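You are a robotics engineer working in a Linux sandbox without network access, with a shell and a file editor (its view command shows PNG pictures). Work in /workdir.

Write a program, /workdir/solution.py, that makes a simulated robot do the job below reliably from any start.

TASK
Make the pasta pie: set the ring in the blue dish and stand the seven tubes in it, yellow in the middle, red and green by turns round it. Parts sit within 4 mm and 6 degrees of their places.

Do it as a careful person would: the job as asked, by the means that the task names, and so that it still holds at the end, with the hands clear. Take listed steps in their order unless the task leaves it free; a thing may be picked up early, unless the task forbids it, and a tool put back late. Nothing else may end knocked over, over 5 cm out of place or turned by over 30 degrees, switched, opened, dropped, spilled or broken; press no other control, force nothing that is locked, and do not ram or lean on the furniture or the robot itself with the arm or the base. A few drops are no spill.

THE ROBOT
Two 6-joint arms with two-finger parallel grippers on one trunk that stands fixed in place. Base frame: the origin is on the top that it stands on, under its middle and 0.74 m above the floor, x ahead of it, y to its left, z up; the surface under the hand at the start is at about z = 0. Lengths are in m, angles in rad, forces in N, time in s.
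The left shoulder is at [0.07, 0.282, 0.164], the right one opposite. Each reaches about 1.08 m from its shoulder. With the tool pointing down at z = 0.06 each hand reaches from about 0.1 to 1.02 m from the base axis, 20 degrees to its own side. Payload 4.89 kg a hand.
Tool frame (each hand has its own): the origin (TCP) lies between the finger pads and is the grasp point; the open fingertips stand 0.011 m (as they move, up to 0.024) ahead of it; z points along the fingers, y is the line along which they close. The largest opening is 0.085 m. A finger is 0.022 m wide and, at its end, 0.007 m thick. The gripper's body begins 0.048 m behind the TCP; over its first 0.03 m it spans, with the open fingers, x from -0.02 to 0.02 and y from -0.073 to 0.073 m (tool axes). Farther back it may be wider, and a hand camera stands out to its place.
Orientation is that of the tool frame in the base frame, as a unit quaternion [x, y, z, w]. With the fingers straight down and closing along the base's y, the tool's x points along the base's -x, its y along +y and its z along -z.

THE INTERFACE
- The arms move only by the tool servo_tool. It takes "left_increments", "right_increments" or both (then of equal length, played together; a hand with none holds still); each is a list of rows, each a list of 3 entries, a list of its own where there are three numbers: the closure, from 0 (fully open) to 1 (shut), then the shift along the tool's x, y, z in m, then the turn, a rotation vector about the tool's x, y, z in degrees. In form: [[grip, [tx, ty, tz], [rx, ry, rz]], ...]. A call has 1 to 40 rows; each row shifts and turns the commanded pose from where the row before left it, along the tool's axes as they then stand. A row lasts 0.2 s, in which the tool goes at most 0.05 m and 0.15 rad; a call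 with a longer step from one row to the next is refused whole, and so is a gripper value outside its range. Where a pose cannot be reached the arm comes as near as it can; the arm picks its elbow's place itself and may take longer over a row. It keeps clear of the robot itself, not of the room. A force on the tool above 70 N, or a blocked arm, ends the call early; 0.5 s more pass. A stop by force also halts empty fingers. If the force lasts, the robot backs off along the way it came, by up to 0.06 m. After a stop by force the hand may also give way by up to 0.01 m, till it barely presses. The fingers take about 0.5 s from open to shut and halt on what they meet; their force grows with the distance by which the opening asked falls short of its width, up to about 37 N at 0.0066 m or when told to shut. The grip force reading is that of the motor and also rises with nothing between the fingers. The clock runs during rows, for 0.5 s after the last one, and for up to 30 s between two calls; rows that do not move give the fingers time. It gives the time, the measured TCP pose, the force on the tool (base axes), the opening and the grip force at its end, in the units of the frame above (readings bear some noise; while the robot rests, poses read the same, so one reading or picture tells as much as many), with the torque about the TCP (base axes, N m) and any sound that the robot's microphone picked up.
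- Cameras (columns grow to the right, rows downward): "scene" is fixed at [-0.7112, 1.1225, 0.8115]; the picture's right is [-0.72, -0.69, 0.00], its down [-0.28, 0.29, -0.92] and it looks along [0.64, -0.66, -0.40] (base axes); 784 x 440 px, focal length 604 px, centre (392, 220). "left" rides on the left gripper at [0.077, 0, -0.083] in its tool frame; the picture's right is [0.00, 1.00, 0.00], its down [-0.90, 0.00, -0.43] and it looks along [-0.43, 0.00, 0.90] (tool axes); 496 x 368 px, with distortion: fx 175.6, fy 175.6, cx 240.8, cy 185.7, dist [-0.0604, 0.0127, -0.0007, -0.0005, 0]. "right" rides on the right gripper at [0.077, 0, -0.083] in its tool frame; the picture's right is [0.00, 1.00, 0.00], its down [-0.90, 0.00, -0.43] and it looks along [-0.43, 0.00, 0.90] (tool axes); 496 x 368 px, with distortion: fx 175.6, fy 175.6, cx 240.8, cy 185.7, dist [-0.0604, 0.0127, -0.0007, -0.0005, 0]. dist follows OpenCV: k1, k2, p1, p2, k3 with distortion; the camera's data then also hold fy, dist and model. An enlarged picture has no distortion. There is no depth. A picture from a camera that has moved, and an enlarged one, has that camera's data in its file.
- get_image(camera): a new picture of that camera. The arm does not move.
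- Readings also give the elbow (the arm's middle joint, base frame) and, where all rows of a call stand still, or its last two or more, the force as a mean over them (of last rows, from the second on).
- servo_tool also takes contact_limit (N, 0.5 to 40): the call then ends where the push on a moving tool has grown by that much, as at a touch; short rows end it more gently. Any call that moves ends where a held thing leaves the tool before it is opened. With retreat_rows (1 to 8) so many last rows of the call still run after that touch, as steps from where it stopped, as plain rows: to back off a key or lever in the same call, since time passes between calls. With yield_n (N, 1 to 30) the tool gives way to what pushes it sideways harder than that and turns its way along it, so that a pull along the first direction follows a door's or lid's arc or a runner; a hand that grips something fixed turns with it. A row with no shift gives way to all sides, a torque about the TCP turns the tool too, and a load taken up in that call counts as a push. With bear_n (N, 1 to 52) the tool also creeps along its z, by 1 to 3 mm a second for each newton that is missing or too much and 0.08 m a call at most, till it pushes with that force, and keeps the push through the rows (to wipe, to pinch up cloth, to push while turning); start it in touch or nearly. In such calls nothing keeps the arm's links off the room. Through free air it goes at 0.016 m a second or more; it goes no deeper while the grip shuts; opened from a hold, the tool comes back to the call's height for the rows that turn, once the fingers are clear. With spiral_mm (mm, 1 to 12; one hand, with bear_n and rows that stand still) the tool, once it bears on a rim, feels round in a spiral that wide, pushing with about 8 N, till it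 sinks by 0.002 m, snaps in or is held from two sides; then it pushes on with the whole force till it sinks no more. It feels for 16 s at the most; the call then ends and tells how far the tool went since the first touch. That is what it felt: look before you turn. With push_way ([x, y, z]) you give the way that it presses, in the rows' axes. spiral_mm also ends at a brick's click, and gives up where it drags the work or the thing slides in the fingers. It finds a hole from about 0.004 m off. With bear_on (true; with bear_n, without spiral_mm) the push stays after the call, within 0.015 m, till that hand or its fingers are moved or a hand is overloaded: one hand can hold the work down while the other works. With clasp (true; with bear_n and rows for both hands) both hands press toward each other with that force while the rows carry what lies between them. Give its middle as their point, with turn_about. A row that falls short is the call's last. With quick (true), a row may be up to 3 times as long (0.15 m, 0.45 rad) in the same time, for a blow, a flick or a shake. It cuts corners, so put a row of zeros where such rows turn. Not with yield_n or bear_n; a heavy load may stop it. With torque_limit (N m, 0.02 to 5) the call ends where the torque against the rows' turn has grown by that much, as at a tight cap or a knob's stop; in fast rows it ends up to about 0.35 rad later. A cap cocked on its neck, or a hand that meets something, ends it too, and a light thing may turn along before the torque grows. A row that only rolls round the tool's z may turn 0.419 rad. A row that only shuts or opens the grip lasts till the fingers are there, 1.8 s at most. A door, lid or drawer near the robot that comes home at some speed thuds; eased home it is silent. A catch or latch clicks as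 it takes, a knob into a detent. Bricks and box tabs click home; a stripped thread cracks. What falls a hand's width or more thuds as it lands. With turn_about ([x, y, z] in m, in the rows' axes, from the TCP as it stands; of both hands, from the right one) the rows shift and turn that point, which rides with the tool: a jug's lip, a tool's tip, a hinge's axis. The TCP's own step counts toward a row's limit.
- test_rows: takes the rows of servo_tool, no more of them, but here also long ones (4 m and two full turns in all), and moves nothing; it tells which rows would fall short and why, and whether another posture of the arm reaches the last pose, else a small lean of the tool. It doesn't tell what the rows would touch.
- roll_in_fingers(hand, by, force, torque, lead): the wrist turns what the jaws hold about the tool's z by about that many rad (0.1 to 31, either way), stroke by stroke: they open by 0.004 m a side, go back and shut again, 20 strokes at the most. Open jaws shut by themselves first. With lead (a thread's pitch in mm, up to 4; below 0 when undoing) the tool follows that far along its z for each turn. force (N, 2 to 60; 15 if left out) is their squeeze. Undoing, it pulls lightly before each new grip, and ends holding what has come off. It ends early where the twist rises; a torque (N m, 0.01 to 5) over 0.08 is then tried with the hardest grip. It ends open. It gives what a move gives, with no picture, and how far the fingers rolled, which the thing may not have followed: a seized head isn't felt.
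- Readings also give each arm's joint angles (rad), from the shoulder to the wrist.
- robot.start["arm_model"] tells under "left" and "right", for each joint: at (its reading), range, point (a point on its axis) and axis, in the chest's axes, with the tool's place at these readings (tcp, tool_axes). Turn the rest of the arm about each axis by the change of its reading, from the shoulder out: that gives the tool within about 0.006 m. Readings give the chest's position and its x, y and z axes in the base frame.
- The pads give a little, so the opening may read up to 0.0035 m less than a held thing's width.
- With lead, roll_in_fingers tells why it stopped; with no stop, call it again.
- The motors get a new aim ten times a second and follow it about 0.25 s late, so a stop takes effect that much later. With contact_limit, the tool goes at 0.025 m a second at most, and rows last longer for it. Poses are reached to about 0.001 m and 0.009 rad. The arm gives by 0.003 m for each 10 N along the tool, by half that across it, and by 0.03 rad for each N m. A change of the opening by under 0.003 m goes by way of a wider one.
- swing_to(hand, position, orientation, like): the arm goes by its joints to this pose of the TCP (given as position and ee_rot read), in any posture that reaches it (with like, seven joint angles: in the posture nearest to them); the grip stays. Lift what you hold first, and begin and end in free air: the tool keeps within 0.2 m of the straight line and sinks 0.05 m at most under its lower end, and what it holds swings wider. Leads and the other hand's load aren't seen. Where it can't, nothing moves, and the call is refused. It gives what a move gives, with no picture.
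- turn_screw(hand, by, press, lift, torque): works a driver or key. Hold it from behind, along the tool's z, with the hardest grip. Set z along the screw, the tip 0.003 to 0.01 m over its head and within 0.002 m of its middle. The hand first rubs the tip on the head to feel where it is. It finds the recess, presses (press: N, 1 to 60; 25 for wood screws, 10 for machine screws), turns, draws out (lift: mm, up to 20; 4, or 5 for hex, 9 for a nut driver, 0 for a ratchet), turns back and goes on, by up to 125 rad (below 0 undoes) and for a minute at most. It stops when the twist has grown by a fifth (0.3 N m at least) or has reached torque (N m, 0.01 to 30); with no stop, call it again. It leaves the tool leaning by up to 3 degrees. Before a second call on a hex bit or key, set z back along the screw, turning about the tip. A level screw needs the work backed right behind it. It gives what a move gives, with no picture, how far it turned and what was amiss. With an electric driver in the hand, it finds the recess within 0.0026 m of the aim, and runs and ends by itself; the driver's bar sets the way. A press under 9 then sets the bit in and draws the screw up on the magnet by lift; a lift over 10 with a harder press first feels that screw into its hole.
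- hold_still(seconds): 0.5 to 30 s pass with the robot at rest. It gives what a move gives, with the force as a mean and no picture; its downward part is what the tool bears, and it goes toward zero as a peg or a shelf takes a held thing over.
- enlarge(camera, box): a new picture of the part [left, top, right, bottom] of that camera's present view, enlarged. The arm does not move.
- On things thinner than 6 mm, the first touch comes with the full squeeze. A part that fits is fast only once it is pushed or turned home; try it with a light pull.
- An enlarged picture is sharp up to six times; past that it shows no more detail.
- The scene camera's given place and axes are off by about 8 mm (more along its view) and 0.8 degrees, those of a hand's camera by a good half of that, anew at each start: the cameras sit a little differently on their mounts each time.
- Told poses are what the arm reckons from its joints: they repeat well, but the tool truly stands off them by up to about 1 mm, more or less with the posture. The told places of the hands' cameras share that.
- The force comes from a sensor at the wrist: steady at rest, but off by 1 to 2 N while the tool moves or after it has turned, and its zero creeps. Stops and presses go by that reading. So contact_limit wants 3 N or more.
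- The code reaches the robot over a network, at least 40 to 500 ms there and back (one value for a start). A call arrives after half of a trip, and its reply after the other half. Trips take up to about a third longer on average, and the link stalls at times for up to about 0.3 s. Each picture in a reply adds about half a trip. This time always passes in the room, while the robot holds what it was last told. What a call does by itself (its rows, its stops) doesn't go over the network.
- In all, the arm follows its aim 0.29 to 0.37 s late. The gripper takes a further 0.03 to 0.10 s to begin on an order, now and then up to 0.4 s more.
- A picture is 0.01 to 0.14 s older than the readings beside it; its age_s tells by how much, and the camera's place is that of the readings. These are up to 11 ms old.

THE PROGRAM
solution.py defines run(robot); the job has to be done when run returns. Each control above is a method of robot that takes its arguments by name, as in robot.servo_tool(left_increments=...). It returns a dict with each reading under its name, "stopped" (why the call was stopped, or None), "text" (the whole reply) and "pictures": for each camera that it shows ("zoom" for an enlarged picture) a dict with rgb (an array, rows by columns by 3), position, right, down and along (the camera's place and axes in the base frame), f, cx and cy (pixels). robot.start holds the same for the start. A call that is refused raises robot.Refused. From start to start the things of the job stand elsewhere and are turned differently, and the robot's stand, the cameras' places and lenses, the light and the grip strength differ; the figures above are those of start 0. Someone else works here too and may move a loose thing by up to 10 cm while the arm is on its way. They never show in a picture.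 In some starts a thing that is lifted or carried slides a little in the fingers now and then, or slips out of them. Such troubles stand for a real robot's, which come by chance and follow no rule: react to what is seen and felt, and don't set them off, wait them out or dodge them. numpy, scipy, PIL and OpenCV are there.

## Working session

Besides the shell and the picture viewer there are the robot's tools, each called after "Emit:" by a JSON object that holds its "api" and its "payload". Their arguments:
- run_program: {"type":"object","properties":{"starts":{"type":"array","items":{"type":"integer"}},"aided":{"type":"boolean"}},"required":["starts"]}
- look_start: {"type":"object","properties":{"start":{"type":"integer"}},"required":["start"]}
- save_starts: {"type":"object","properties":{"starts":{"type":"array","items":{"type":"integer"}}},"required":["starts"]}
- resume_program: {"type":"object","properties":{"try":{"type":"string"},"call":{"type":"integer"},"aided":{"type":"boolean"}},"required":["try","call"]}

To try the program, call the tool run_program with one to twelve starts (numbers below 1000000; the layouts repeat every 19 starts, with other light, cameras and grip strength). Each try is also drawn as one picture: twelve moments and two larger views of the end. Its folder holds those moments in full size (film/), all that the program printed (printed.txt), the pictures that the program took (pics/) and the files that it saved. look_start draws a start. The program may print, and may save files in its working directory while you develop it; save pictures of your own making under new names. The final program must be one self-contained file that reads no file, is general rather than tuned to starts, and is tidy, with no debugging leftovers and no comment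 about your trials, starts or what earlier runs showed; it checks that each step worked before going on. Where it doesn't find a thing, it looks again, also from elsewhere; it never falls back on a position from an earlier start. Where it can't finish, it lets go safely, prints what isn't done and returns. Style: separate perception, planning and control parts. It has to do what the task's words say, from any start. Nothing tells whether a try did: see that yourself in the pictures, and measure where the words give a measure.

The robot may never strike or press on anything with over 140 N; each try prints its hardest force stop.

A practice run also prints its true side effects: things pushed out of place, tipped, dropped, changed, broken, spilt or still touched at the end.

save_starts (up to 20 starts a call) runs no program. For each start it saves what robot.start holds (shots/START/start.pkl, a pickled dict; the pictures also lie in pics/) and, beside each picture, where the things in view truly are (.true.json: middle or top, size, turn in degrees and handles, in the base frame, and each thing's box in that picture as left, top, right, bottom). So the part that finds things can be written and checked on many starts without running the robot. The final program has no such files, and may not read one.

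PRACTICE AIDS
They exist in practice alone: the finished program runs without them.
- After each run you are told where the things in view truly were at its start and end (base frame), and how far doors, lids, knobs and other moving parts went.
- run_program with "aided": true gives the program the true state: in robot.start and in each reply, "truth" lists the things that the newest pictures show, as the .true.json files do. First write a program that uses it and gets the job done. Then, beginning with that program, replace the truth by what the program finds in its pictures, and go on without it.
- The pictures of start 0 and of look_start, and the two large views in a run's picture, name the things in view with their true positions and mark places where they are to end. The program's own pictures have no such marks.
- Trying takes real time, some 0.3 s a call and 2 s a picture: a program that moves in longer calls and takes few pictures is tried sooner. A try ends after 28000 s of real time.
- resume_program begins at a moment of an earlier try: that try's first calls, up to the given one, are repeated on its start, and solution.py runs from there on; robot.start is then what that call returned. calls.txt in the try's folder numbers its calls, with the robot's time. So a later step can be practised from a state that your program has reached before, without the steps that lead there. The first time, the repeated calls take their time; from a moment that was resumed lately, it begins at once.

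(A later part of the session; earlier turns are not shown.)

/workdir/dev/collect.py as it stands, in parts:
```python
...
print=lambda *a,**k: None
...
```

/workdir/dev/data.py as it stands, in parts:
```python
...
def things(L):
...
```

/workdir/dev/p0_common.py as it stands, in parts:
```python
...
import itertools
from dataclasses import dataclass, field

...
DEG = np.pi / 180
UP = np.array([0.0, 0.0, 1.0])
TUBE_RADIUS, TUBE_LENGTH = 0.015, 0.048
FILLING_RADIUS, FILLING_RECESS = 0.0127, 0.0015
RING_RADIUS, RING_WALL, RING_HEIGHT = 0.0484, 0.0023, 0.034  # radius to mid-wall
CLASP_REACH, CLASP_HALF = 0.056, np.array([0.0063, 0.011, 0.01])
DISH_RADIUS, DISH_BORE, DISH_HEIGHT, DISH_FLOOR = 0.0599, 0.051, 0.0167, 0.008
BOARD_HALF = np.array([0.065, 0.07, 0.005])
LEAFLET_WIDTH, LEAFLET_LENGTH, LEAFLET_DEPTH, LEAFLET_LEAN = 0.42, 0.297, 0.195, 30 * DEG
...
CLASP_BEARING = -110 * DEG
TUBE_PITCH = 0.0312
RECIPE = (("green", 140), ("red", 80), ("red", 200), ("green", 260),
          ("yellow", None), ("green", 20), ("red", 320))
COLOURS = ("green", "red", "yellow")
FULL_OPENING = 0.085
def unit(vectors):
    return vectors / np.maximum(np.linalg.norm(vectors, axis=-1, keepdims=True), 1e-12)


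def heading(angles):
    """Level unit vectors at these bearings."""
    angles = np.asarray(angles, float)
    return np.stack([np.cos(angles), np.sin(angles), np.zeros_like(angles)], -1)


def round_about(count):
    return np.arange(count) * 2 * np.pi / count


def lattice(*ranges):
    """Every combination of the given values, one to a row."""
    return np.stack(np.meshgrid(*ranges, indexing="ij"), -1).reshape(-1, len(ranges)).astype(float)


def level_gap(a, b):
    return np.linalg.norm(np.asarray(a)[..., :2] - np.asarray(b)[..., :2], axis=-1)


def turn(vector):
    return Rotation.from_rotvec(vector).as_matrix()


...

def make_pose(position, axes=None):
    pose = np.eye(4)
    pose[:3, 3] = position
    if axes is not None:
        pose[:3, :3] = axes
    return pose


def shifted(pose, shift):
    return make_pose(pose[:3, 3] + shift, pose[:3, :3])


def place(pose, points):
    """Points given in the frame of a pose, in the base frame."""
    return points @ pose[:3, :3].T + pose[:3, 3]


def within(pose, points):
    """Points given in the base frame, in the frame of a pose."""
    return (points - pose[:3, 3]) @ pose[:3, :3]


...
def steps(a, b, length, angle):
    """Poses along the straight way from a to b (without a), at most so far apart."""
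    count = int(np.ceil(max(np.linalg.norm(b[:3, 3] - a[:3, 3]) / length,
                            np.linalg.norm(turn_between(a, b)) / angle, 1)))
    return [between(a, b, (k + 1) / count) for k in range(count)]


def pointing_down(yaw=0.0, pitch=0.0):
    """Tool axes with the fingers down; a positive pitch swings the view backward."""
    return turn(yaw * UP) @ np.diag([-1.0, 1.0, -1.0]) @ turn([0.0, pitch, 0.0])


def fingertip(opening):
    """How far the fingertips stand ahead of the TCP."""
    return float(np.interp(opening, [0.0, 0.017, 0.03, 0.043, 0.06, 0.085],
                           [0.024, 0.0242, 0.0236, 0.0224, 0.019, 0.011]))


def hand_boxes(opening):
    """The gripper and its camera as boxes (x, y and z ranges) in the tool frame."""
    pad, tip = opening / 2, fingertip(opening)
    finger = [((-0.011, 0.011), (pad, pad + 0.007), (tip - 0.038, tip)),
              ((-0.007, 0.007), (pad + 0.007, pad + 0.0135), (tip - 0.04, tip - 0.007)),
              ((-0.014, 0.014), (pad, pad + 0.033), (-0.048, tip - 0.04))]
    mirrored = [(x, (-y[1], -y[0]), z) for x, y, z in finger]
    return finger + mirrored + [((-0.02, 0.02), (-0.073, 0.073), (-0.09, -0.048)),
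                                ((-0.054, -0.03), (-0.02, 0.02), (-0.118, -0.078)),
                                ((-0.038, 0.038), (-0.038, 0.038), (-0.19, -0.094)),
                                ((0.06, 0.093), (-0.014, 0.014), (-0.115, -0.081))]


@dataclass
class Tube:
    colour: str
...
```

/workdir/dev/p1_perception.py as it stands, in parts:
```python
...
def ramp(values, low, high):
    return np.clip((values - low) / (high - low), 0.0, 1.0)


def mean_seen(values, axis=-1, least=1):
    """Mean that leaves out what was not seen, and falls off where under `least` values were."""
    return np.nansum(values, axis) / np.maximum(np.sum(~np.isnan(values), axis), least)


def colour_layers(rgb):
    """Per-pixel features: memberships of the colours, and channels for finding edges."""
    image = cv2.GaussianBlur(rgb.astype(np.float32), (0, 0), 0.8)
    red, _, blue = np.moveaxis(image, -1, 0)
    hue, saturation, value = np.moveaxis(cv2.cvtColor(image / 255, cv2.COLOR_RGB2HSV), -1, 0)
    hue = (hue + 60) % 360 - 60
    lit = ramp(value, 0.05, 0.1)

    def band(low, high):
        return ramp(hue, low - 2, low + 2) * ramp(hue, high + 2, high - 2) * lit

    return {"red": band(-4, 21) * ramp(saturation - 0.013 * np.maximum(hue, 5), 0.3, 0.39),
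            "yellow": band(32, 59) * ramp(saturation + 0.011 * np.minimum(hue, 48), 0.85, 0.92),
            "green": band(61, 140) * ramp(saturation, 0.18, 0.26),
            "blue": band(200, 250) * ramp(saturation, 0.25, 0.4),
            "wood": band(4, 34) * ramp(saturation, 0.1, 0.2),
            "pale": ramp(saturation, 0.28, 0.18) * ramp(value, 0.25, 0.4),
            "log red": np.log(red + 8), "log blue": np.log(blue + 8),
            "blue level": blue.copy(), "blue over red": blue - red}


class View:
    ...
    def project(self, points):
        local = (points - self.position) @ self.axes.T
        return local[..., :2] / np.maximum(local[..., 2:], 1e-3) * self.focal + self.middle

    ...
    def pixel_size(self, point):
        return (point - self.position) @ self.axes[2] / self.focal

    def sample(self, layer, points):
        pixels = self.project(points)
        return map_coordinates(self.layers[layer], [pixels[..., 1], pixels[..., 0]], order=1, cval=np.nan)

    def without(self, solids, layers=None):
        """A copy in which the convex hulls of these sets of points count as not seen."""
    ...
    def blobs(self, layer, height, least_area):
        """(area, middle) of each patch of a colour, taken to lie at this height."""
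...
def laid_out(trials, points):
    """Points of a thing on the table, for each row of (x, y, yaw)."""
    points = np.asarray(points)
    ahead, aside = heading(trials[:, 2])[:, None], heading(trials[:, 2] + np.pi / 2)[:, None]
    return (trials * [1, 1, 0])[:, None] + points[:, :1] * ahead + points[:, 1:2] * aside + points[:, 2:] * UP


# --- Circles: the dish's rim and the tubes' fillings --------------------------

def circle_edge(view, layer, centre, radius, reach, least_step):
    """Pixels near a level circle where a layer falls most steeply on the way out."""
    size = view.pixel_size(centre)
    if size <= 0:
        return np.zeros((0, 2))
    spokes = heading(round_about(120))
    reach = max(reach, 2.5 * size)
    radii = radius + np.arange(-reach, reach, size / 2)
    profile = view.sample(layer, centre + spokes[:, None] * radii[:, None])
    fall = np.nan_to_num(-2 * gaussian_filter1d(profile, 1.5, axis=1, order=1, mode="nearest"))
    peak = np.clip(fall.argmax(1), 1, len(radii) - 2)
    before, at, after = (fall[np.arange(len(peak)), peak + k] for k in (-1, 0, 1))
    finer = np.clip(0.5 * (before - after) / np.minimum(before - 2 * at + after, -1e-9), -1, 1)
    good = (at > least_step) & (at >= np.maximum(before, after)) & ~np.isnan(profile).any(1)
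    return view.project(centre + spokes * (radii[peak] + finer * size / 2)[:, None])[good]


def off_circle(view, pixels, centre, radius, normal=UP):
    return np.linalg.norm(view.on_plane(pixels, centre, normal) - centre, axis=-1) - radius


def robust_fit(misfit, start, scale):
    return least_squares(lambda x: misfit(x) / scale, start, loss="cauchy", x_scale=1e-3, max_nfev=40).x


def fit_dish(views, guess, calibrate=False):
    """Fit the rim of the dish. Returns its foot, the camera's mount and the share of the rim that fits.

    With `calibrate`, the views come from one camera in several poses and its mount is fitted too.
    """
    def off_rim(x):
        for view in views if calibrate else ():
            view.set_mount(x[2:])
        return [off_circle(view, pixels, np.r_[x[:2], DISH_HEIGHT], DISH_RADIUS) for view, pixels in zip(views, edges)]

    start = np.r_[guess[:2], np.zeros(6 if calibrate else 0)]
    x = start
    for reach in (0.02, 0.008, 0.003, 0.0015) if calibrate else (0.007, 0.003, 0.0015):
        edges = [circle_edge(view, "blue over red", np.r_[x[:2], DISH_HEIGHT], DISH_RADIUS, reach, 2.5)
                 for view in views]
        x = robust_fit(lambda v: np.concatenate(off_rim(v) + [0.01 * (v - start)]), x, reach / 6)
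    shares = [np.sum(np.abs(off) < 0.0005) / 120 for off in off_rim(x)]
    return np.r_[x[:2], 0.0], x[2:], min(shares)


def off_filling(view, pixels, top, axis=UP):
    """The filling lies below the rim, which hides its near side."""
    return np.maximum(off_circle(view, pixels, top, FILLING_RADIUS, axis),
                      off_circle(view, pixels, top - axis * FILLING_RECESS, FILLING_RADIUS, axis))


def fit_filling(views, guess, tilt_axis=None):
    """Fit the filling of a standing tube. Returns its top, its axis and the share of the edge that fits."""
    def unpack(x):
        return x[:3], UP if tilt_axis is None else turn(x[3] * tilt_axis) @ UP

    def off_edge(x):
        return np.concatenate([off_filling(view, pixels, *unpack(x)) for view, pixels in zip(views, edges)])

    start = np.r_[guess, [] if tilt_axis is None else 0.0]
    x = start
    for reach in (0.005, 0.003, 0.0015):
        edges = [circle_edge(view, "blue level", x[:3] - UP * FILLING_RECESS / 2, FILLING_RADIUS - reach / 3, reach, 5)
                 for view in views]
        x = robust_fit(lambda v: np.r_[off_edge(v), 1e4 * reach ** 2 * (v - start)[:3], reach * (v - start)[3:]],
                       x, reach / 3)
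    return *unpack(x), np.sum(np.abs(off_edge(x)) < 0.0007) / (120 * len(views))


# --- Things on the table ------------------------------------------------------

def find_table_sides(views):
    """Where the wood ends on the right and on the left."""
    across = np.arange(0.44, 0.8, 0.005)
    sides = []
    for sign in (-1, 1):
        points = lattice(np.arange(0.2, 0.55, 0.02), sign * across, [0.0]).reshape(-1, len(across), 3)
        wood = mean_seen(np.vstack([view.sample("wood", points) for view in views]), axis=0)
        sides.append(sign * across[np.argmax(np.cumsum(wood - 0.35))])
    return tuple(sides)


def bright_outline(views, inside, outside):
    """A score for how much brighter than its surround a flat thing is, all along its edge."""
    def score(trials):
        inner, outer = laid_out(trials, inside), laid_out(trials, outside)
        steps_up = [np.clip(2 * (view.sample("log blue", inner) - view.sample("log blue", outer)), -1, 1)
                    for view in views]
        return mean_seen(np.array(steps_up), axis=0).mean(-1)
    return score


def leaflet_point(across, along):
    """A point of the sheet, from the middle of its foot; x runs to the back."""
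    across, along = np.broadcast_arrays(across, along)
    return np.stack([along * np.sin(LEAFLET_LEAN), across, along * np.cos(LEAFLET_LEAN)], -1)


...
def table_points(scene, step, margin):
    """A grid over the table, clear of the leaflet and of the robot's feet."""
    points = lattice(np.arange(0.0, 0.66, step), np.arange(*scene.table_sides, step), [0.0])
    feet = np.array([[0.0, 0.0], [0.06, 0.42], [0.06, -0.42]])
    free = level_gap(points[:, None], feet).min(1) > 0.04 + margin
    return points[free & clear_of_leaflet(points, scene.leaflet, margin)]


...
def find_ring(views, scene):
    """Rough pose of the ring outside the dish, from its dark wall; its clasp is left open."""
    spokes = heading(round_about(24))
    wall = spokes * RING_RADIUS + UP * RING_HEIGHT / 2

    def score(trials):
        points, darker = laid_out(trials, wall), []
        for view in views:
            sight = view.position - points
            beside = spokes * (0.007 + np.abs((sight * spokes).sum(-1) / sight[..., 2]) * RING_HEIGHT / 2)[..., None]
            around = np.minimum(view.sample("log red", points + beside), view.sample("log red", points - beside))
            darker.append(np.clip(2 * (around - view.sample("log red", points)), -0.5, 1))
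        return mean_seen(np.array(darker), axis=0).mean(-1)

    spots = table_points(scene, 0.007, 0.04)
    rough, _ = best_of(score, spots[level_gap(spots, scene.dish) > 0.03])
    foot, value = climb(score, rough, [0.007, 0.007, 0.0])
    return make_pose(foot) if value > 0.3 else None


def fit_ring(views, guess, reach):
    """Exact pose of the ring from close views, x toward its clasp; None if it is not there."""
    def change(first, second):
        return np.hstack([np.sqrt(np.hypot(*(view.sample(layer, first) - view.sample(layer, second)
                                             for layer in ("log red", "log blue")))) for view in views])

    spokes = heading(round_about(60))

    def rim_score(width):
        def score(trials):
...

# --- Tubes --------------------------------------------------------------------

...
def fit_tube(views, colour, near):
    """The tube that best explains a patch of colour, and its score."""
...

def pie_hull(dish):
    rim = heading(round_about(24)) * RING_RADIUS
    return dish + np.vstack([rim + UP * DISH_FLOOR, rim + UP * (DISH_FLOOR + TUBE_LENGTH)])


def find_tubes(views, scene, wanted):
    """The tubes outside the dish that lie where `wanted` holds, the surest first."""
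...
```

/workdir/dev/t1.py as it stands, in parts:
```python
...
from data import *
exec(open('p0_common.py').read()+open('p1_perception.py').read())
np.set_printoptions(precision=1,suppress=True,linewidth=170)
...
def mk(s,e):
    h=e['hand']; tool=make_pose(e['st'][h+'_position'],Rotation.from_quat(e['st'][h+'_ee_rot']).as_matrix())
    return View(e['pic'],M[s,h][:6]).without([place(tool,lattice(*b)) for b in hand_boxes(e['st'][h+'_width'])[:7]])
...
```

```bash
cd /workdir/dev && python3 - <<'E'
import re
s=open('p0_common.py').read()
s=s.replace("FILLING_RADIUS, FILLING_RECESS = 0.0127, 0.0015","FILLING_RADIUS, FILLING_RECESS = 0.01252, 0.0012")
s=s.replace("np.array([0.0063, 0.011, 0.01])","np.array([0.0056, 0.01, 0.01])")
s=s.replace("BOARD_HALF =","TABLE_HALF = np.array([0.4, 0.6])\nBOARD_HALF =")
s=s.replace("""                                ((-0.038, 0.038), (-0.038, 0.038), (-0.19, -0.094)),\n""","")
s=s[:s.index("@dataclass\nclass Scene")]+'''@dataclass(eq=False)
class Ring:
    pose: np.ndarray  # of its foot, with x toward the clasp

    @property
    def centre(self):
        return place(self.pose, UP * RING_HEIGHT / 2)

    @property
    def top(self):
        return place(self.pose, UP * RING_HEIGHT)

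    @property
    def axis(self):
        return self.pose[:3, 2]

    @property
    def bearing(self):
        return np.arctan2(self.pose[1, 0], self.pose[0, 0])

    def surface(self):
        rim = heading(round_about(36)) * (RING_RADIUS + RING_WALL / 2)
        return place(self.pose, np.vstack([rim, rim + UP * RING_HEIGHT]))


@dataclass
class Scene:
    """What stands where. The dish and the leaflet are placed by their feet, the table by its middle."""
    table: np.ndarray = None
    leaflet: np.ndarray = None
    dish: np.ndarray = None
    ring: Ring = None
    boards: list = field(default_factory=list)
    loose: list = field(default_factory=list)  # tubes outside the dish
    in_dish: list = field(default_factory=list)
'''
s=s.replace("@dataclass\nclass Tube","@dataclass(eq=False)\nclass Tube")
s=s.replace('''def make_pose(''','''def tipped(axis):
    """The least rotation that takes the vertical to this axis."""
    return turn(unit(np.cross(UP, axis)) * np.arccos(np.clip(axis[2], -1, 1)))


def wrapped(angle):
    return (angle + np.pi) % (2 * np.pi) - np.pi


def make_pose(''')
open('p0_common.py','w').write(s)
E
cat > p2_planning.py <<'E'
# =============================================================================
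# Planning
# =============================================================================

HOVER_HEIGHT = 0.135  # of the TCP: what it carries passes over all that stands on the table
TUBE_BITE, RING_BITE = 0.011, 0.017  # how far the fingertips reach below a thing's top
RELEASE_OPENING = 0.0345
NO_LOAD = np.zeros((0, 3))


class Arm:
    """Where an arm's links lie for given poses of its tool, with the elbow up."""

    def __init__(self, model, chest):
        points, axes = np.array(model["point"]) + chest, np.array(model["axis"])
        self.foot = points[0]
        self.knuckle_length = abs((points[6] - points[5]) @ axes[5])
        wrist = points[5] + axes[5] * ((points[6] - points[5]) @ axes[5])
        self.tool_length = np.linalg.norm(model["tcp"] + chest - wrist)
        self.offset = (wrist - self.foot) @ axes[1]
        self.upper, self.fore = (np.linalg.norm(np.cross(points[b] - points[a], axes[1])) for a, b in ((1, 3), (3, 4)))
        self.most_roll = model["range"][6][1] - 8 * DEG

    def wrist(self, positions, fingers):
        """The wrist's place, the bearing of the arm's plane and the tool's x at no roll (not yet of unit length)."""
        wrist = positions - fingers * self.tool_length
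        x, y, _ = (wrist - self.foot).T
        bearing = np.arctan2(y, x) - np.arcsin(np.clip(self.offset / np.hypot(x, y), -1, 1))
        return wrist, bearing, np.cross(heading(bearing + np.pi / 2), fingers)

    def roll(self, poses):
        _, _, unrolled = self.wrist(poses[:, :3, 3], poses[:, :3, 2])
        return np.arctan2(-(unrolled * poses[:, :3, 1]).sum(1), (unrolled * poses[:, :3, 0]).sum(1))

    def links(self, poses):
        """The links as (one end, other end, radius), and how awkward each posture is (inf: out of reach)."""
        positions, fingers = poses[:, :3, 3], poses[:, :3, 2]
        wrist, bearing, unrolled = self.wrist(positions, fingers)
        ahead, aside = heading(bearing), heading(bearing + np.pi / 2) * self.offset
        knuckle = wrist + unit(unrolled) * self.knuckle_length
        out, up = ((knuckle - self.foot) * ahead).sum(1), (knuckle - self.foot)[:, 2]
        span = np.hypot(out, up)
        rise = np.arctan2(up, out) + np.arccos(
            np.clip((self.upper ** 2 + span ** 2 - self.fore ** 2) / (2 * self.upper * span), -1, 1))
        elbow = self.foot + self.upper * (ahead * np.cos(rise)[:, None] + UP * np.sin(rise)[:, None])
        links = [(self.foot + 0.3 * aside, self.foot + 1.1 * aside, 0.062),
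                 (self.foot + aside, elbow + aside, 0.052),
                 (elbow, elbow + 1.1 * aside, 0.062),
                 (elbow, knuckle - aside, 0.045),
                 (knuckle - aside, knuckle, 0.045),
                 (knuckle + unit(unrolled) * 0.015, wrist, 0.045),
                 (wrist - fingers * 0.015, positions - fingers * 0.115, 0.042)]
        bend, roll = np.linalg.norm(unrolled, axis=1), np.abs(self.roll(poses))
        awkward = (ramp(span, 0.4, 0.15) + ramp(span, 0.55, 0.85) + ramp(bend, 0.7, 0.3) + ramp(out, 0.2, 0.0)
                   + 0.03 * roll ** 2)
        possible = ((span > 0.15) & (span < 0.97 * (self.upper + self.fore)) & (bend > 0.3) & (roll < self.most_roll)
                    & (level_gap(wrist, self.foot) > abs(self.offset) + 0.025) & (np.abs(bearing) < 110 * DEG))
        return links, np.where(possible, awkward, np.inf)

    def sweep(self, start, goal, vias=()):
        """Poses from start to goal past these points, with the wrist rolling evenly within its range."""
        corners = np.array([start[:3, 3], *vias, goal[:3, 3]])
        along = np.r_[0.0, np.cumsum(np.linalg.norm(np.diff(corners, axis=0), axis=1) + 1e-9)]
        first, last = self.roll(np.array([start, goal]))
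        swing = abs(last - first) + 1.5 * np.linalg.norm(goal[:3, 2] - start[:3, 2])
        shares = np.linspace(0, 1, int(max(along[-1] / 0.035, swing / 0.1)) + 2)[1:]
        positions = np.stack([np.interp(shares * along[-1], along, column) for column in corners.T], -1)
        fingers = unit(start[:3, 2] + shares[:, None] * (goal[:3, 2] - start[:3, 2]))
        unrolled = unit(self.wrist(positions, fingers)[2])
        return [make_pose(position, np.c_[x, np.cross(z, x), z] @ turn(UP * roll))
                for position, x, z, roll in zip(positions, unrolled, fingers, first + shares * (last - first))]


@dataclass
class Solid:
    """A box of these half sizes; with a radius, a round wall of this half thickness and half height."""
    pose: np.ndarray
    half: tuple
    radius: float = None

    def distance(self, points):
        local = within(self.pose, points)
        if self.radius is not None:
            local = np.stack([np.hypot(local[..., 0], local[..., 1]) - self.radius, local[..., 2]], -1)
        beyond = np.abs(local) - self.half
        return np.linalg.norm(np.maximum(beyond, 0), axis=-1) + np.minimum(beyond.max(-1), 0)


def rod(a, b, radius):
    a, b = np.asarray(a, float), np.asarray(b, float)
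    return Solid(make_pose((a + b) / 2, tipped(unit(b - a))), (radius, np.linalg.norm(b - a) / 2), 0.0)


def low_solids(scene, but=None):
    """The things on the table."""
    solids = [Solid(board, BOARD_HALF) for board in scene.boards]
    solids += [Solid(tube.pose, (TUBE_RADIUS, TUBE_LENGTH / 2), 0.0)
               for tube in scene.loose + scene.in_dish if tube is not but]
    if scene.dish is not None:
        solids += [rod(scene.dish, scene.dish + UP * DISH_FLOOR, DISH_RADIUS),
                   Solid(make_pose(scene.dish), ((DISH_RADIUS - DISH_BORE) / 2, DISH_HEIGHT),
                         (DISH_RADIUS + DISH_BORE) / 2)]
    if scene.ring not in (None, but):
        pose = scene.ring.pose
        solids += [Solid(pose @ make_pose(UP * RING_HEIGHT / 2), (RING_WALL / 2, RING_HEIGHT / 2), RING_RADIUS),
                   Solid(pose @ make_pose([CLASP_REACH, 0.0, RING_HEIGHT - CLASP_HALF[2]]), CLASP_HALF)]
    return solids


def tall_solids(scene, arms):
    """The robot's mast and feet, the walls at the table's far and right edges, and the leaflet."""
    solids = [rod([0, 0, 0], [0, 0, 0.06], 0.048), rod([0, 0, 0], [0, 0, 1.2], 0.022),
              Solid(make_pose([-0.015, 0.0, 0.08]), (0.078, 0.025, 0.03))]
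    solids += [rod(arm.foot * [1, 1, 0], arm.foot + UP * 0.07, 0.07) for arm in arms]
    if scene.table is not None:
        solids += [Solid(make_pose(scene.table + [TABLE_HALF[0] + 1.02, 0.0, 0.0]), (1, 3, 3)),
                   Solid(make_pose(scene.table - [0.0, TABLE_HALF[1] + 1, 0.0]), (3, 1, 3))]
    if scene.leaflet is not None:
        ridge = leaflet_point(0.0, LEAFLET_LENGTH + 0.01)
        for foot in (np.zeros(3), np.array([LEAFLET_DEPTH, 0.0, 0.0])):
            solids.append(Solid(scene.leaflet @ make_pose((foot + ridge) / 2, tipped(unit(ridge - foot))),
                                (0.005, LEAFLET_WIDTH / 2 + 0.008, np.linalg.norm(ridge - foot) / 2)))
    return solids


def hand_cloud(opening):
    """Points all over the gripper, and the margin that each is to keep."""
    def filled(box, step):
        return lattice(*(np.linspace(low, high, int((high - low) / step) + 2) for low, high in box))

    boxes, tip = hand_boxes(opening), fingertip(opening)
    points = np.vstack([filled(box, 0.018) for box in boxes]
                       + [filled((x, y, (tip, tip)), 0.004) for x, y, z in boxes if z[1] == tip])
    points = np.unique(points, axis=0)
    return points, np.interp(points[:, 2], [-0.05, -0.01], [0.005, 0.0])


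def beads(links, count=7):
    """Spheres along links: their middles (pose by sphere) and their radii."""
    shares = np.linspace(0, 1, count)[:, None]
    middles = np.concatenate([a[:, None] + shares * (b - a)[:, None] for a, b, _ in links], axis=1)
    return middles, np.repeat([radius for _, _, radius in links], count)


def hover_over(pose):
    return shifted(pose, UP * max(HOVER_HEIGHT - pose[2, 3], 0.05))


@dataclass
class Visit:
    """A pose of the tool among the things on the table, reached straight from above."""
    pose: np.ndarray
    opening: float
    cost: float = 0.0
    rest_pitch: float = 0.0  # of a grasp: the tool's pitch when the thing is set down
    width: float = 2 * TUBE_RADIUS  # of a grasp: what the fingers are to find
    route: list = None  # to the pose above it


class Planner:
    """Finds clear ways for one arm, while the other one keeps its pose."""

    def __init__(self, scene, arm, other_arm, other_pose, but=None):
        self.scene, self.arm = scene, arm
        self.low, self.tall = low_solids(scene, but), tall_solids(scene, [arm, other_arm])
        for (a,), (b,), radius in other_arm.links(other_pose[None])[0]:
            beyond = unit(b - a) * radius * 0.8
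            self.tall.append(rod(a - beyond, b + beyond, radius))
        self.tall.append(rod(place(other_pose, UP * -0.12), place(other_pose, UP * 0.02), 0.095))

    def clearance(self, poses, opening, load=NO_LOAD):
        """For each pose, the least gap that the arm, the hand and its load keep (-inf: out of reach)."""
        poses = np.asarray(poses)
        gaps = np.full(len(poses), -np.inf)
        possible = np.isfinite(self.arm.links(poses)[1])
        poses = poses[possible]
        links, _ = self.arm.links(poses)
        cloud, margins = hand_cloud(opening)
        hand = np.vstack([cloud, load]) @ poses[:, :3, :3].transpose(0, 2, 1) + poses[:, None, :3, 3]
        (inner, inner_radii), (outer, outer_radii) = beads(links[:2]), beads(links[2:])
        points, margins = np.hstack([hand, outer]), np.r_[margins, np.zeros(len(load)), outer_radii + 0.012]
        distances = np.min([points[..., 2]] + [solid.distance(points) for solid in self.tall], axis=0)
        low = points[..., 2] - margins < 0.11
        distances[low] = np.min([distances[low]] + [solid.distance(points[low]) for solid in self.low], axis=0)
        wrist, wrist_radii = beads(links[4:] + [(links[-1][1], poses[:, :3, 3], 0.04)], 4)
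        own = np.linalg.norm(inner[:, :, None] - wrist[:, None], axis=-1) - inner_radii[:, None] - wrist_radii
        gaps[possible] = np.minimum((distances - margins).min(1, initial=1), own.min((1, 2), initial=1) - 0.01)
        return gaps

    def route(self, start, goal, opening, load=NO_LOAD):
        """Poses that lead through free air from start to goal, or None."""
        a, b = start[:3, 3], goal[:3, 3]
        level, high = max(a[2], b[2]), max(a[2], b[2], 0.36)
        detours = ([], [[*a[:2], level], [*b[:2], level]], [[0.3, (a[1] + b[1]) / 4, level]],
                   [[0.3, a[1] / 2, level], [0.3, b[1] / 2, min(a[2], b[2])]], [[*a[:2], high], [*b[:2], high]],
                   [[0.3, a[1] / 2, a[2]], [0.3, b[1] / 2, b[2]]])
        least = min(0.003, *self.clearance([start, goal], opening, load)) - 0.002
        for vias in detours:
            poses = self.arm.sweep(start, goal, vias)
            if self.clearance(poses, opening, load).min() >= max(least, -0.02):
                return poses
        return None

    def visits(self, start, wishes, load=NO_LOAD):
        """Those of the wished visits that can be made from the start, best first, with their routes."""
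        poses, openings = np.array([wish.pose for wish in wishes]), np.array([wish.opening for wish in wishes])
        gaps = np.zeros(len(wishes))
        for opening in set(openings):
            gaps[openings == opening] = self.clearance(poses[openings == opening], opening)
        costs = np.interp(gaps, [-0.002, 0.001, 0.004, 0.015], [8, 2, 0.3, 0]) + [wish.cost for wish in wishes]
        costs += self.arm.links(poses.reshape(-1, 4, 4))[1]
        for k in np.argsort(costs):
            if gaps[k] < -0.002:
                continue
            hover = hover_over(poses[k])
            descent = self.clearance(steps(poses[k], hover, 0.008, 1), openings[k])
            if descent.min() < min(gaps[k], 0.003) - 0.001 or self.clearance([hover], FULL_OPENING, load)[0] < 0:
                continue
            route = self.route(start, hover, openings[k] if len(load) else FULL_OPENING, load)
            if route:
                yield replace(wishes[k], cost=costs[k], route=route)

    def set_downs(self, start, load, pitch):
        """Visits that set the load down on a free spot of the table, where it can be taken from above."""
        spots = table_points(self.scene, 0.035, 0.06)
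        room = np.min([solid.distance(spots + UP * 0.005) for solid in self.low + self.tall], axis=0)
        above = np.array([make_pose(spot + UP * 0.06, pointing_down()) for spot in spots])
        reach = np.ptp(load @ pointing_down(0.0, pitch).T, axis=0)[:2].max() / 2
        costs = (level_gap(spots, start[:3, 3]) + level_gap(spots, self.scene.dish) + self.arm.links(above)[1]
                 + 0.5 * ramp(room - reach, 0.06, 0.02) + np.where(room - reach > 0.02, 0, np.inf))
        wishes = []
        for k, yaw in itertools.product(np.argsort(costs)[:min(40, np.isfinite(costs).sum())], round_about(12)):
            axes = pointing_down(yaw, pitch)
            turned = load @ axes.T
            foot = np.r_[turned.mean(0)[:2], turned[:, 2].min()]
            wishes.append(Visit(make_pose(spots[k] - foot, axes), 0.064, costs[k]))
        return self.visits(start, wishes, load)

    def pick_ups(self, start, thing):
        """Visits that grasp a thing, such that it can be set down again in a better way."""
        dead_ends = set()
        for grasp in self.visits(start, ring_grasps(thing) if isinstance(thing, Ring) else tube_grasps(thing)):
            if grasp.rest_pitch in dead_ends:
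                continue
            load = within(grasp.pose, thing.surface())
            if grasp.rest_pitch == 0 or next(self.set_downs(grasp.route[-1], load, grasp.rest_pitch), None):
                yield grasp
            else:
                dead_ends.add(grasp.rest_pitch)


def grasp_at(tip, axes, width):
    """The tool's pose that brings the fingertips to this point, once they have closed."""
    return make_pose(tip - axes[:, 2] * fingertip(width), axes)


def ring_grasps(ring):
    """Grasps of the ring's wall, clear of its clasp; best those that reach the dish with little roll."""
    grasps = []
    for bearing, side, opening in itertools.product(np.arange(45, 316, 15) * DEG, (-1, 1), (0.03, 0.016)):
        yaw = bearing + side * np.pi / 2
        tip = place(ring.pose, heading(bearing) * RING_RADIUS + UP * (RING_HEIGHT - RING_BITE))
        cost = 0.2 * wrapped(CLASP_BEARING + yaw) ** 2 + (opening < 0.03)
        grasps.append(Visit(grasp_at(tip, ring.pose[:3, :3] @ pointing_down(yaw), RING_WALL), opening, cost,
                            width=RING_WALL))
    return grasps


def tube_grasps(tube):
    """Grasps of a tube: from its end at best, else aslant to stand it up, else square on to move it."""
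    grasps = []
    pitches = np.array([0, 20, 35, 45, 55, 65, 90, -20, -35, -45, -55, -65, -90]) * DEG
    for end, spin, pitch in itertools.product((tube, replace(tube, axis=-tube.axis)), round_about(24), pitches):
        axes = end.pose[:3, :3] @ pointing_down(spin, pitch)
        lean, slant = np.arccos(np.clip(-axes[2, 2], -1, 1)), abs(np.sin(pitch))
        if lean > 56 * DEG or abs(axes[2, 1]) > 0.55:
            continue
        cost = lean ** 2 + 2 * abs(axes[2, 1])
        for play, bite, tight in ((0.02, 0.008, 0.0), (0.009, 0.008, 0.5), (0.005, 0.004, 1.5)):
            width = 2 * TUBE_RADIUS
            if slant < 0.99:
                tip = end.top - end.axis * (TUBE_BITE + 0.005 * slant) + axes[:, 2] * bite * slant
                grasps.append(Visit(grasp_at(tip, axes, width), width + play,
                                    cost + tight + 1.5 * (slant > 0) + 0.6 * pitch ** 2, pitch))
                continue
            for turned, width in ((axes, width), (axes @ turn(UP * np.pi / 2), TUBE_LENGTH)):
                grasps.append(Visit(grasp_at(tube.centre + axes[:, 2] * bite, turned, width), width + play,
                                    cost + tight + 6, width=width))
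    return grasps


# --- The pie ------------------------------------------------------------------

def ring_is_seated(scene):
    ring = scene.ring
    return (ring is not None and level_gap(ring.centre, scene.dish) < 0.003 and ring.axis[2] > np.cos(3 * DEG)
            and abs(ring.pose[2, 3] - DISH_FLOOR) < 0.0025)


def slots(ring):
    """The colour and the centre of each tube of the pie."""
    middle = np.r_[ring.centre[:2], DISH_FLOOR + TUBE_LENGTH / 2]
    return [(colour, middle if bearing is None else middle + TUBE_PITCH * heading(ring.bearing + bearing * DEG))
            for colour, bearing in RECIPE]


def fills(tube, slot):
    colour, centre = slot
    return tube.colour == colour and tube.upright and np.linalg.norm(tube.centre - centre) < 0.003


def empty_slots(scene):
    return [slot for slot in slots(scene.ring) if not any(fills(tube, slot) for tube in scene.in_dish)]


def strays(scene):
    """The tubes in the dish that are not in a place of theirs."""
    places = slots(scene.ring) if ring_is_seated(scene) else []
    return [tube for tube in scene.in_dish if not any(fills(tube, slot) for slot in places)]


def way_into(scene, centre):
    """Where a tube best enters the ring for the slot with this centre, and where it is to stand."""
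    offsets = np.arange(-0.005, 0.00501, 0.0001)
    spots = centre + lattice(offsets, offsets, [0.0])
    room = np.min([RING_RADIUS - RING_WALL / 2 - TUBE_RADIUS - level_gap(spots, scene.ring.centre)]
                  + [level_gap(spots, tube.centre) - 2 * TUBE_RADIUS for tube in scene.in_dish], axis=0)
    off = level_gap(spots, centre)
    entry = spots[np.argmax(np.minimum(room, 0.002) - 0.05 * off)]
    seat = spots[np.argmax(np.minimum(room, 0.0005) - 0.2 * off - (off > 0.0015))]
    return entry, seat


def holding_upright(held, centre, yaw):
    """The tool's pose that holds a tube, given in the tool's frame, upright at this centre."""
    axes = pointing_down(yaw)
    axes = tipped(axes @ held.axis).T @ axes
    return make_pose(centre - axes @ held.centre, axes)


def insertions(held, seat, yaws):
    """Visits that stand a tube on its seat or, where the fingers have no room, let it slide the last bit."""
    wishes = []
    for yaw in yaws:
        pose = holding_upright(held, seat, yaw)
        lowest = place(pose, hand_cloud(RELEASE_OPENING)[0])[:, 2].min()
        lift = max(DISH_FLOOR + TUBE_LENGTH + 0.0015 - lowest, 0.0)
        wishes += [Visit(pose, RELEASE_OPENING), Visit(shifted(pose, UP * lift), RELEASE_OPENING, 0.3)]
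    return wishes
E
sed -i 's/from dataclasses import dataclass, field/from dataclasses import dataclass, field, replace/' p0_common.py
```

```text
(no output)
```

```bash
cd /workdir/dev && sed -i 's/RELEASE_OPENING, 0.3)\]/RELEASE_OPENING, 1.8)]/' p2_planning.py && python3 - <<'E'
s=open('p1_perception.py').read()
def sub(a,b,new):
    global s
    i=s.index(a); j=s.index(b,i) if b else len(s)
    s=s[:i]+new+s[j:]
sub("def off_filling","# --- Things on the table",'''def fit_filling(views, guess, tilt_axis=None):
    """Fit the filling of a standing tube. Returns its top, its axis and the share of the edge that fits."""
    def unpack(x):
        return x[:3], UP if tilt_axis is None else turn(x[3] * tilt_axis) @ UP

    def off_edge(x):
        centre, axis = unpack(x)
        return np.concatenate([off_circle(view, pixels, centre, FILLING_RADIUS, axis)
                               for view, pixels in zip(views, edges)])

    start = np.r_[guess - UP * FILLING_RECESS, [] if tilt_axis is None else 0.0]
    x = start
    for reach in (0.005, 0.003, 0.002, 0.0015):
        edges = [circle_edge(view, "blue level", *unpack(x), FILLING_RADIUS - reach / 3, reach, 4) for view in views]
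        x = robust_fit(lambda v: np.r_[off_edge(v), 1e4 * reach ** 2 * (v - start)[:3], reach * (v - start)[3:]],
                       x, reach / 3)
    centre, axis = unpack(x)
    return centre + axis * FILLING_RECESS, axis, np.sum(np.abs(off_edge(x)) < 0.0006) / (120 * len(views))


def rim_colour(views, top):
    """The colour of the pasta round a filling, or None."""
    rim = top + heading(round_about(36)) * (TUBE_RADIUS + FILLING_RADIUS) / 2
    hue, saturation = (np.nanmedian([view.sample(layer, rim) for view in views]) for layer in ("hue", "saturation"))
    if saturation < 0.2 or not -10 < hue < 150:
        return None
    return "red" if hue < 33 else "yellow" if hue < 66 else "green"


def find_standing(views, near, reach):
    """The standing tubes that close views show near a point, placed exactly by their fillings."""
    tubes = []
    for view in views:
        for area, point in view.blobs("filling", DISH_FLOOR + TUBE_LENGTH, 2e-4):
            if area > 9e-4 or level_gap(point, near) > reach + 0.01 or any(
                    level_gap(point, tube.centre) < 0.018 for tube in tubes):
                continue
            top, _, share = fit_filling([view], point)
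            if share > 0.7 and len(views) > 1:
                top, _, _ = fit_filling(views, top)
            colour = rim_colour(views, top) if share > 0.7 else None
            if colour and level_gap(top, near) < reach:
                tubes.append(Tube(colour, top - UP * TUBE_LENGTH / 2))
    return tubes


def ring_edge(view, top, axis, reach):
    """Pixels near a circle where a thin bright band, the ring's rim, runs along it."""
    size = view.pixel_size(top)
    spokes = heading(round_about(120)) @ tipped(axis).T
    radii = RING_RADIUS + np.arange(-reach, reach, size / 2)

    def levels(offset):
        points = top + spokes[:, None] * (radii + offset)[:, None]
        return np.array([view.sample(layer, points) for layer in ("log red", "log blue")])

    (inside, inner), (outside, outer) = ((levels(sign * RING_WALL * 0.8), levels(sign * RING_WALL * 0.2))
                                         for sign in (-1, 1))
    sides = np.sqrt([np.hypot(*(inner - inside)), np.hypot(*(outer - outside))])
    brighter = np.maximum(inner - inside, outer - outside)[1] > 0
    band = np.nan_to_num((sides.min(0) + sides.mean(0)) / 2 * brighter)
    return view.project(top + spokes * radii[band.argmax(1)][:, None])[band.max(1) > 0.4]


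def fit_ring(views, guess, reach):
    """The ring, placed exactly by close views of its rim near this guess of its top; None if it is not there."""
    def unpack(x):
        return x[:3], unit(np.r_[x[3:], RING_RADIUS])

    def off_rim(x):
        top, axis = unpack(x)
        return np.concatenate([off_circle(view, pixels, top, RING_RADIUS, axis) for view, pixels in zip(views, edges)])

    start = np.r_[guess, 0.0, 0.0]
    x = start
    for span, hold in ((reach, 2.0), (reach / 2, 1.0), (0.003, 0.3), (0.002, 0.1), (0.0015, 0.1)):
        edges = [ring_edge(view, *unpack(x), span) for view in views]
        x = robust_fit(lambda v: np.r_[off_rim(v), np.repeat(hold / 4 * (v - start)[2:], 16)], x, span / 4)
    if np.sum(np.abs(off_rim(x)) < 0.0007) < max(0.6 * len(off_rim(x)), 35 * len(views)):
        return None
    top, axis = unpack(x)
    axes = tipped(axis) @ turn(UP * clasp_bearing(views, make_pose(top, tipped(axis))))
    return Ring(make_pose(top - axis * RING_HEIGHT, axes))


def clasp_bearing(views, rim):
    """Where the bright top of the clasp stands out from a rim of this pose."""
    def outline(inset):
        x, y = CLASP_HALF[:2] - inset
        edge = np.vstack([lattice([-0.002, 0.001, 0.004], [-y, y], [0]), lattice([x], [-0.007, 0, 0.007], [0])])
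        return place(rim, laid_out(lattice([0], [0], bearings), edge + [CLASP_REACH, 0.0, 0.0]))

    def brightness(inset):
        return np.hstack([view.sample("log red", outline(inset)) + view.sample("log blue", outline(inset))
                          for view in views])

    bearings = round_about(720)
    rises = [brightness(inset) - brightness(-inset) for inset in (0.0007, 0.002)]
    return bearings[np.argmax(sum(mean_seen(np.sign(rise) * np.sqrt(np.abs(rise)), least=6) for rise in rises))]


''')
s=s.replace("# --- Circles: the dish's rim and the tubes' fillings --------------------------","# --- Circles: the rims of the dish and of the ring, and the tubes' fillings ---")
s=s.replace('def circle_edge(view, layer, centre, radius, reach, least_step):\n    """Pixels near a level circle','def circle_edge(view, layer, centre, axis, radius, reach, least_step):\n    """Pixels near a circle')
s=s.replace("""    spokes = heading(round_about(120))
    reach = max""","""    spokes = heading(round_about(120)) @ tipped(axis).T
    reach = max""")
s=s.replace("np.r_[x[:2], DISH_HEIGHT], DISH_RADIUS, reach, 2.5)","np.r_[x[:2], DISH_HEIGHT], UP, DISH_RADIUS, reach, 2.5)")
sub("def find_table_sides","def bright_outline",'''def find_table(views):
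    """The middle of the table, from where its wood ends on the left, on the right and far ahead."""
    def wood(xs, ys):
        points = lattice(xs, ys, [0.0]).reshape(len(xs), len(ys), 3)
        return np.array([view.sample("wood", points) for view in views]) - 0.35

    ys, middles = np.arange(-0.8, 0.8, 0.005), np.arange(-0.15, 0.15, 0.005)
    across = mean_seen(wood(np.arange(0.2, 0.55, 0.02), ys), axis=(0, 1))
    y = middles[np.argmax((np.abs(ys - middles[:, None]) < TABLE_HALF[1]) @ across)]
    xs = np.arange(0.6, 0.85, 0.005)
    ahead = mean_seen(wood(xs, y + np.r_[-0.55:-0.35:0.02, 0.35:0.55:0.02]), axis=(0, 2))
    return np.array([xs[np.argmax(np.cumsum(ahead))] - TABLE_HALF[0], y, 0.0])


''')
s=s.replace("""    points = lattice(np.arange(0.0, 0.66, step), np.arange(*scene.table_sides, step), [0.0])
""","""    points = scene.table + lattice(*(np.arange(margin - half, half - margin, step) for half in TABLE_HALF), [0.0])
""")
sub("def fit_ring(views, guess, reach):\n    \"\"\"Exact pose","# --- Tubes","")
s=s.replace("    return make_pose(foot) if value > 0.3 else None","    return Ring(make_pose(foot)) if value > 0.2 else None")
s=s.replace("""            "log red": np""","""            "filling": ramp(saturation, 0.26, 0.18) * ramp(value, 0.35, 0.45),
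            "hue": hue, "saturation": saturation.copy(),
            "log red": np""")
sub("def pie_hull",None,'''def find_tubes(views, scene, wanted, known=()):
    """Tubes outside the dish, other than the known ones, that lie where `wanted` holds; the surest first."""
    sauce = scene.dish + heading(round_about(24)) * DISH_BORE + UP * DISH_FLOOR
    taken = [*scene.in_dish, *known]
    views = [view.without([sauce], ["red"]).without([tube.surface(0.004) for tube in taken], COLOURS) for view in views]
    found = []
    for colour in COLOURS:
        tried = []
        for _ in range(10):
            patches = [(area, point) for view in views for area, point in view.blobs(colour, 0.022, 1.5e-4)
                       if wanted(point) and all(level_gap(point, other) > 0.015 for other in tried)]
            if not patches:
                break
            point = max(patches, key=lambda patch: patch[0])[1]
            tube, value = fit_tube(views, colour, point)
            if value > 0.33 and all(np.linalg.norm(tube.centre - other.centre) > 0.024 for other in taken):
                found.append((value, tube))
                taken.append(tube)
                views = [view.without([tube.surface(0.003)], COLOURS) for view in views]
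            else:
                tried.append(point)
    return [tube for _, tube in sorted(found, key=lambda entry: -entry[0])]


''')
open('p1_perception.py','w').write(s)
E
cat > t4.py <<'E'
from t1 import *
n=0
for s in range(19):
    L=load(s); W=things(L); o=[]
    for e in L:
        if e['tag']=='ring':
            v=mk(s,e); a=W['ring']['yaw']*DEG; g=np.array(W['ring']['centre'])*[1,1,2]-.0063*heading(a)
            r=fit_ring([v],g+[.005,-.005,0],.012); print(s,'ring',(r.top-g)*1000,r.axis[:2]/DEG,wrapped(r.bearing-a)/DEG)
        if e['tag']=='tube':
            p=np.array(e['st'][e['hand']+'_position']); t=min(W['tubes'],key=lambda t:level_gap(t['centre'],p)); v=mk(s,e)
            T=find_standing([v],p,.02)
            if t['tilt']==0:
                rim=np.array(t['centre'])+UP*.024+heading(round_about(36))*.0137
                o.append('%s%.0f/%.2f%s'%(t['colour'][0],np.nanmedian(v.sample('hue',rim)),np.nanmedian(v.sample('saturation',rim)),'' if len(T)==1 and T[0].colour==t['colour'] else '!!!'))
            elif T: o.append('FALSE')
    print(s,*o)
E
OMP_NUM_THREADS=1 python3 t4.py
```

```text
0 r16/0.49 g82/0.44 g81/0.44 y43/0.47 r11/0.58
1 ring [ 0.9  0.7 -2.9] [-0.9  0.6] -1.5038623170425371
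1 r14/0.57 g95/0.41 g94/0.42 y42/0.54 r12/0.64 g89/0.43
2 ring [ 0.9 -0.3 -3. ] [ 0.1 -0.1] 0.4998960241596617
2 r12/0.49 r10/0.50 g101/0.26 r9/0.41
3 r11/0.61 g102/0.25
4 g92/0.29
5 r15/0.62 g89/0.45 g88/0.43 y43/0.42 r12/0.56
6 ring [ 1.6  0.2 -3.3] [-0.3  0.2] 0.500392744678959
6 g93/0.43 y40/0.51 g84/0.29 r13/0.42
7 g85/0.33 g96/0.42
8 ring [ 0.5  0.7 -2.8] [ 0.1 -0.2] -1.4111400586073867e-05
8 g92/0.40 g92/0.40 r9/0.58 g96/0.30
9 g91/0.41 g90/0.38 r12/0.64 r12/0.61
10 r12/0.72 y39/0.47 r10/0.52
11 r10/0.61
12 g100/0.39 r11/0.54
13 g91/0.41 r10/0.61 r10/0.59
14 g92/0.41 y43/0.51 r17/0.46 r14/0.52
15 r15/0.59 g71/0.30 r13/0.40 g74/0.29 r11/0.48 g79/0.34
16 r12/0.43
17 r13/0.61 g89/0.41 r11/0.59
18 r15/0.55 g94/0.37 g96/0.34 r12/0.65 r12/0.66
```

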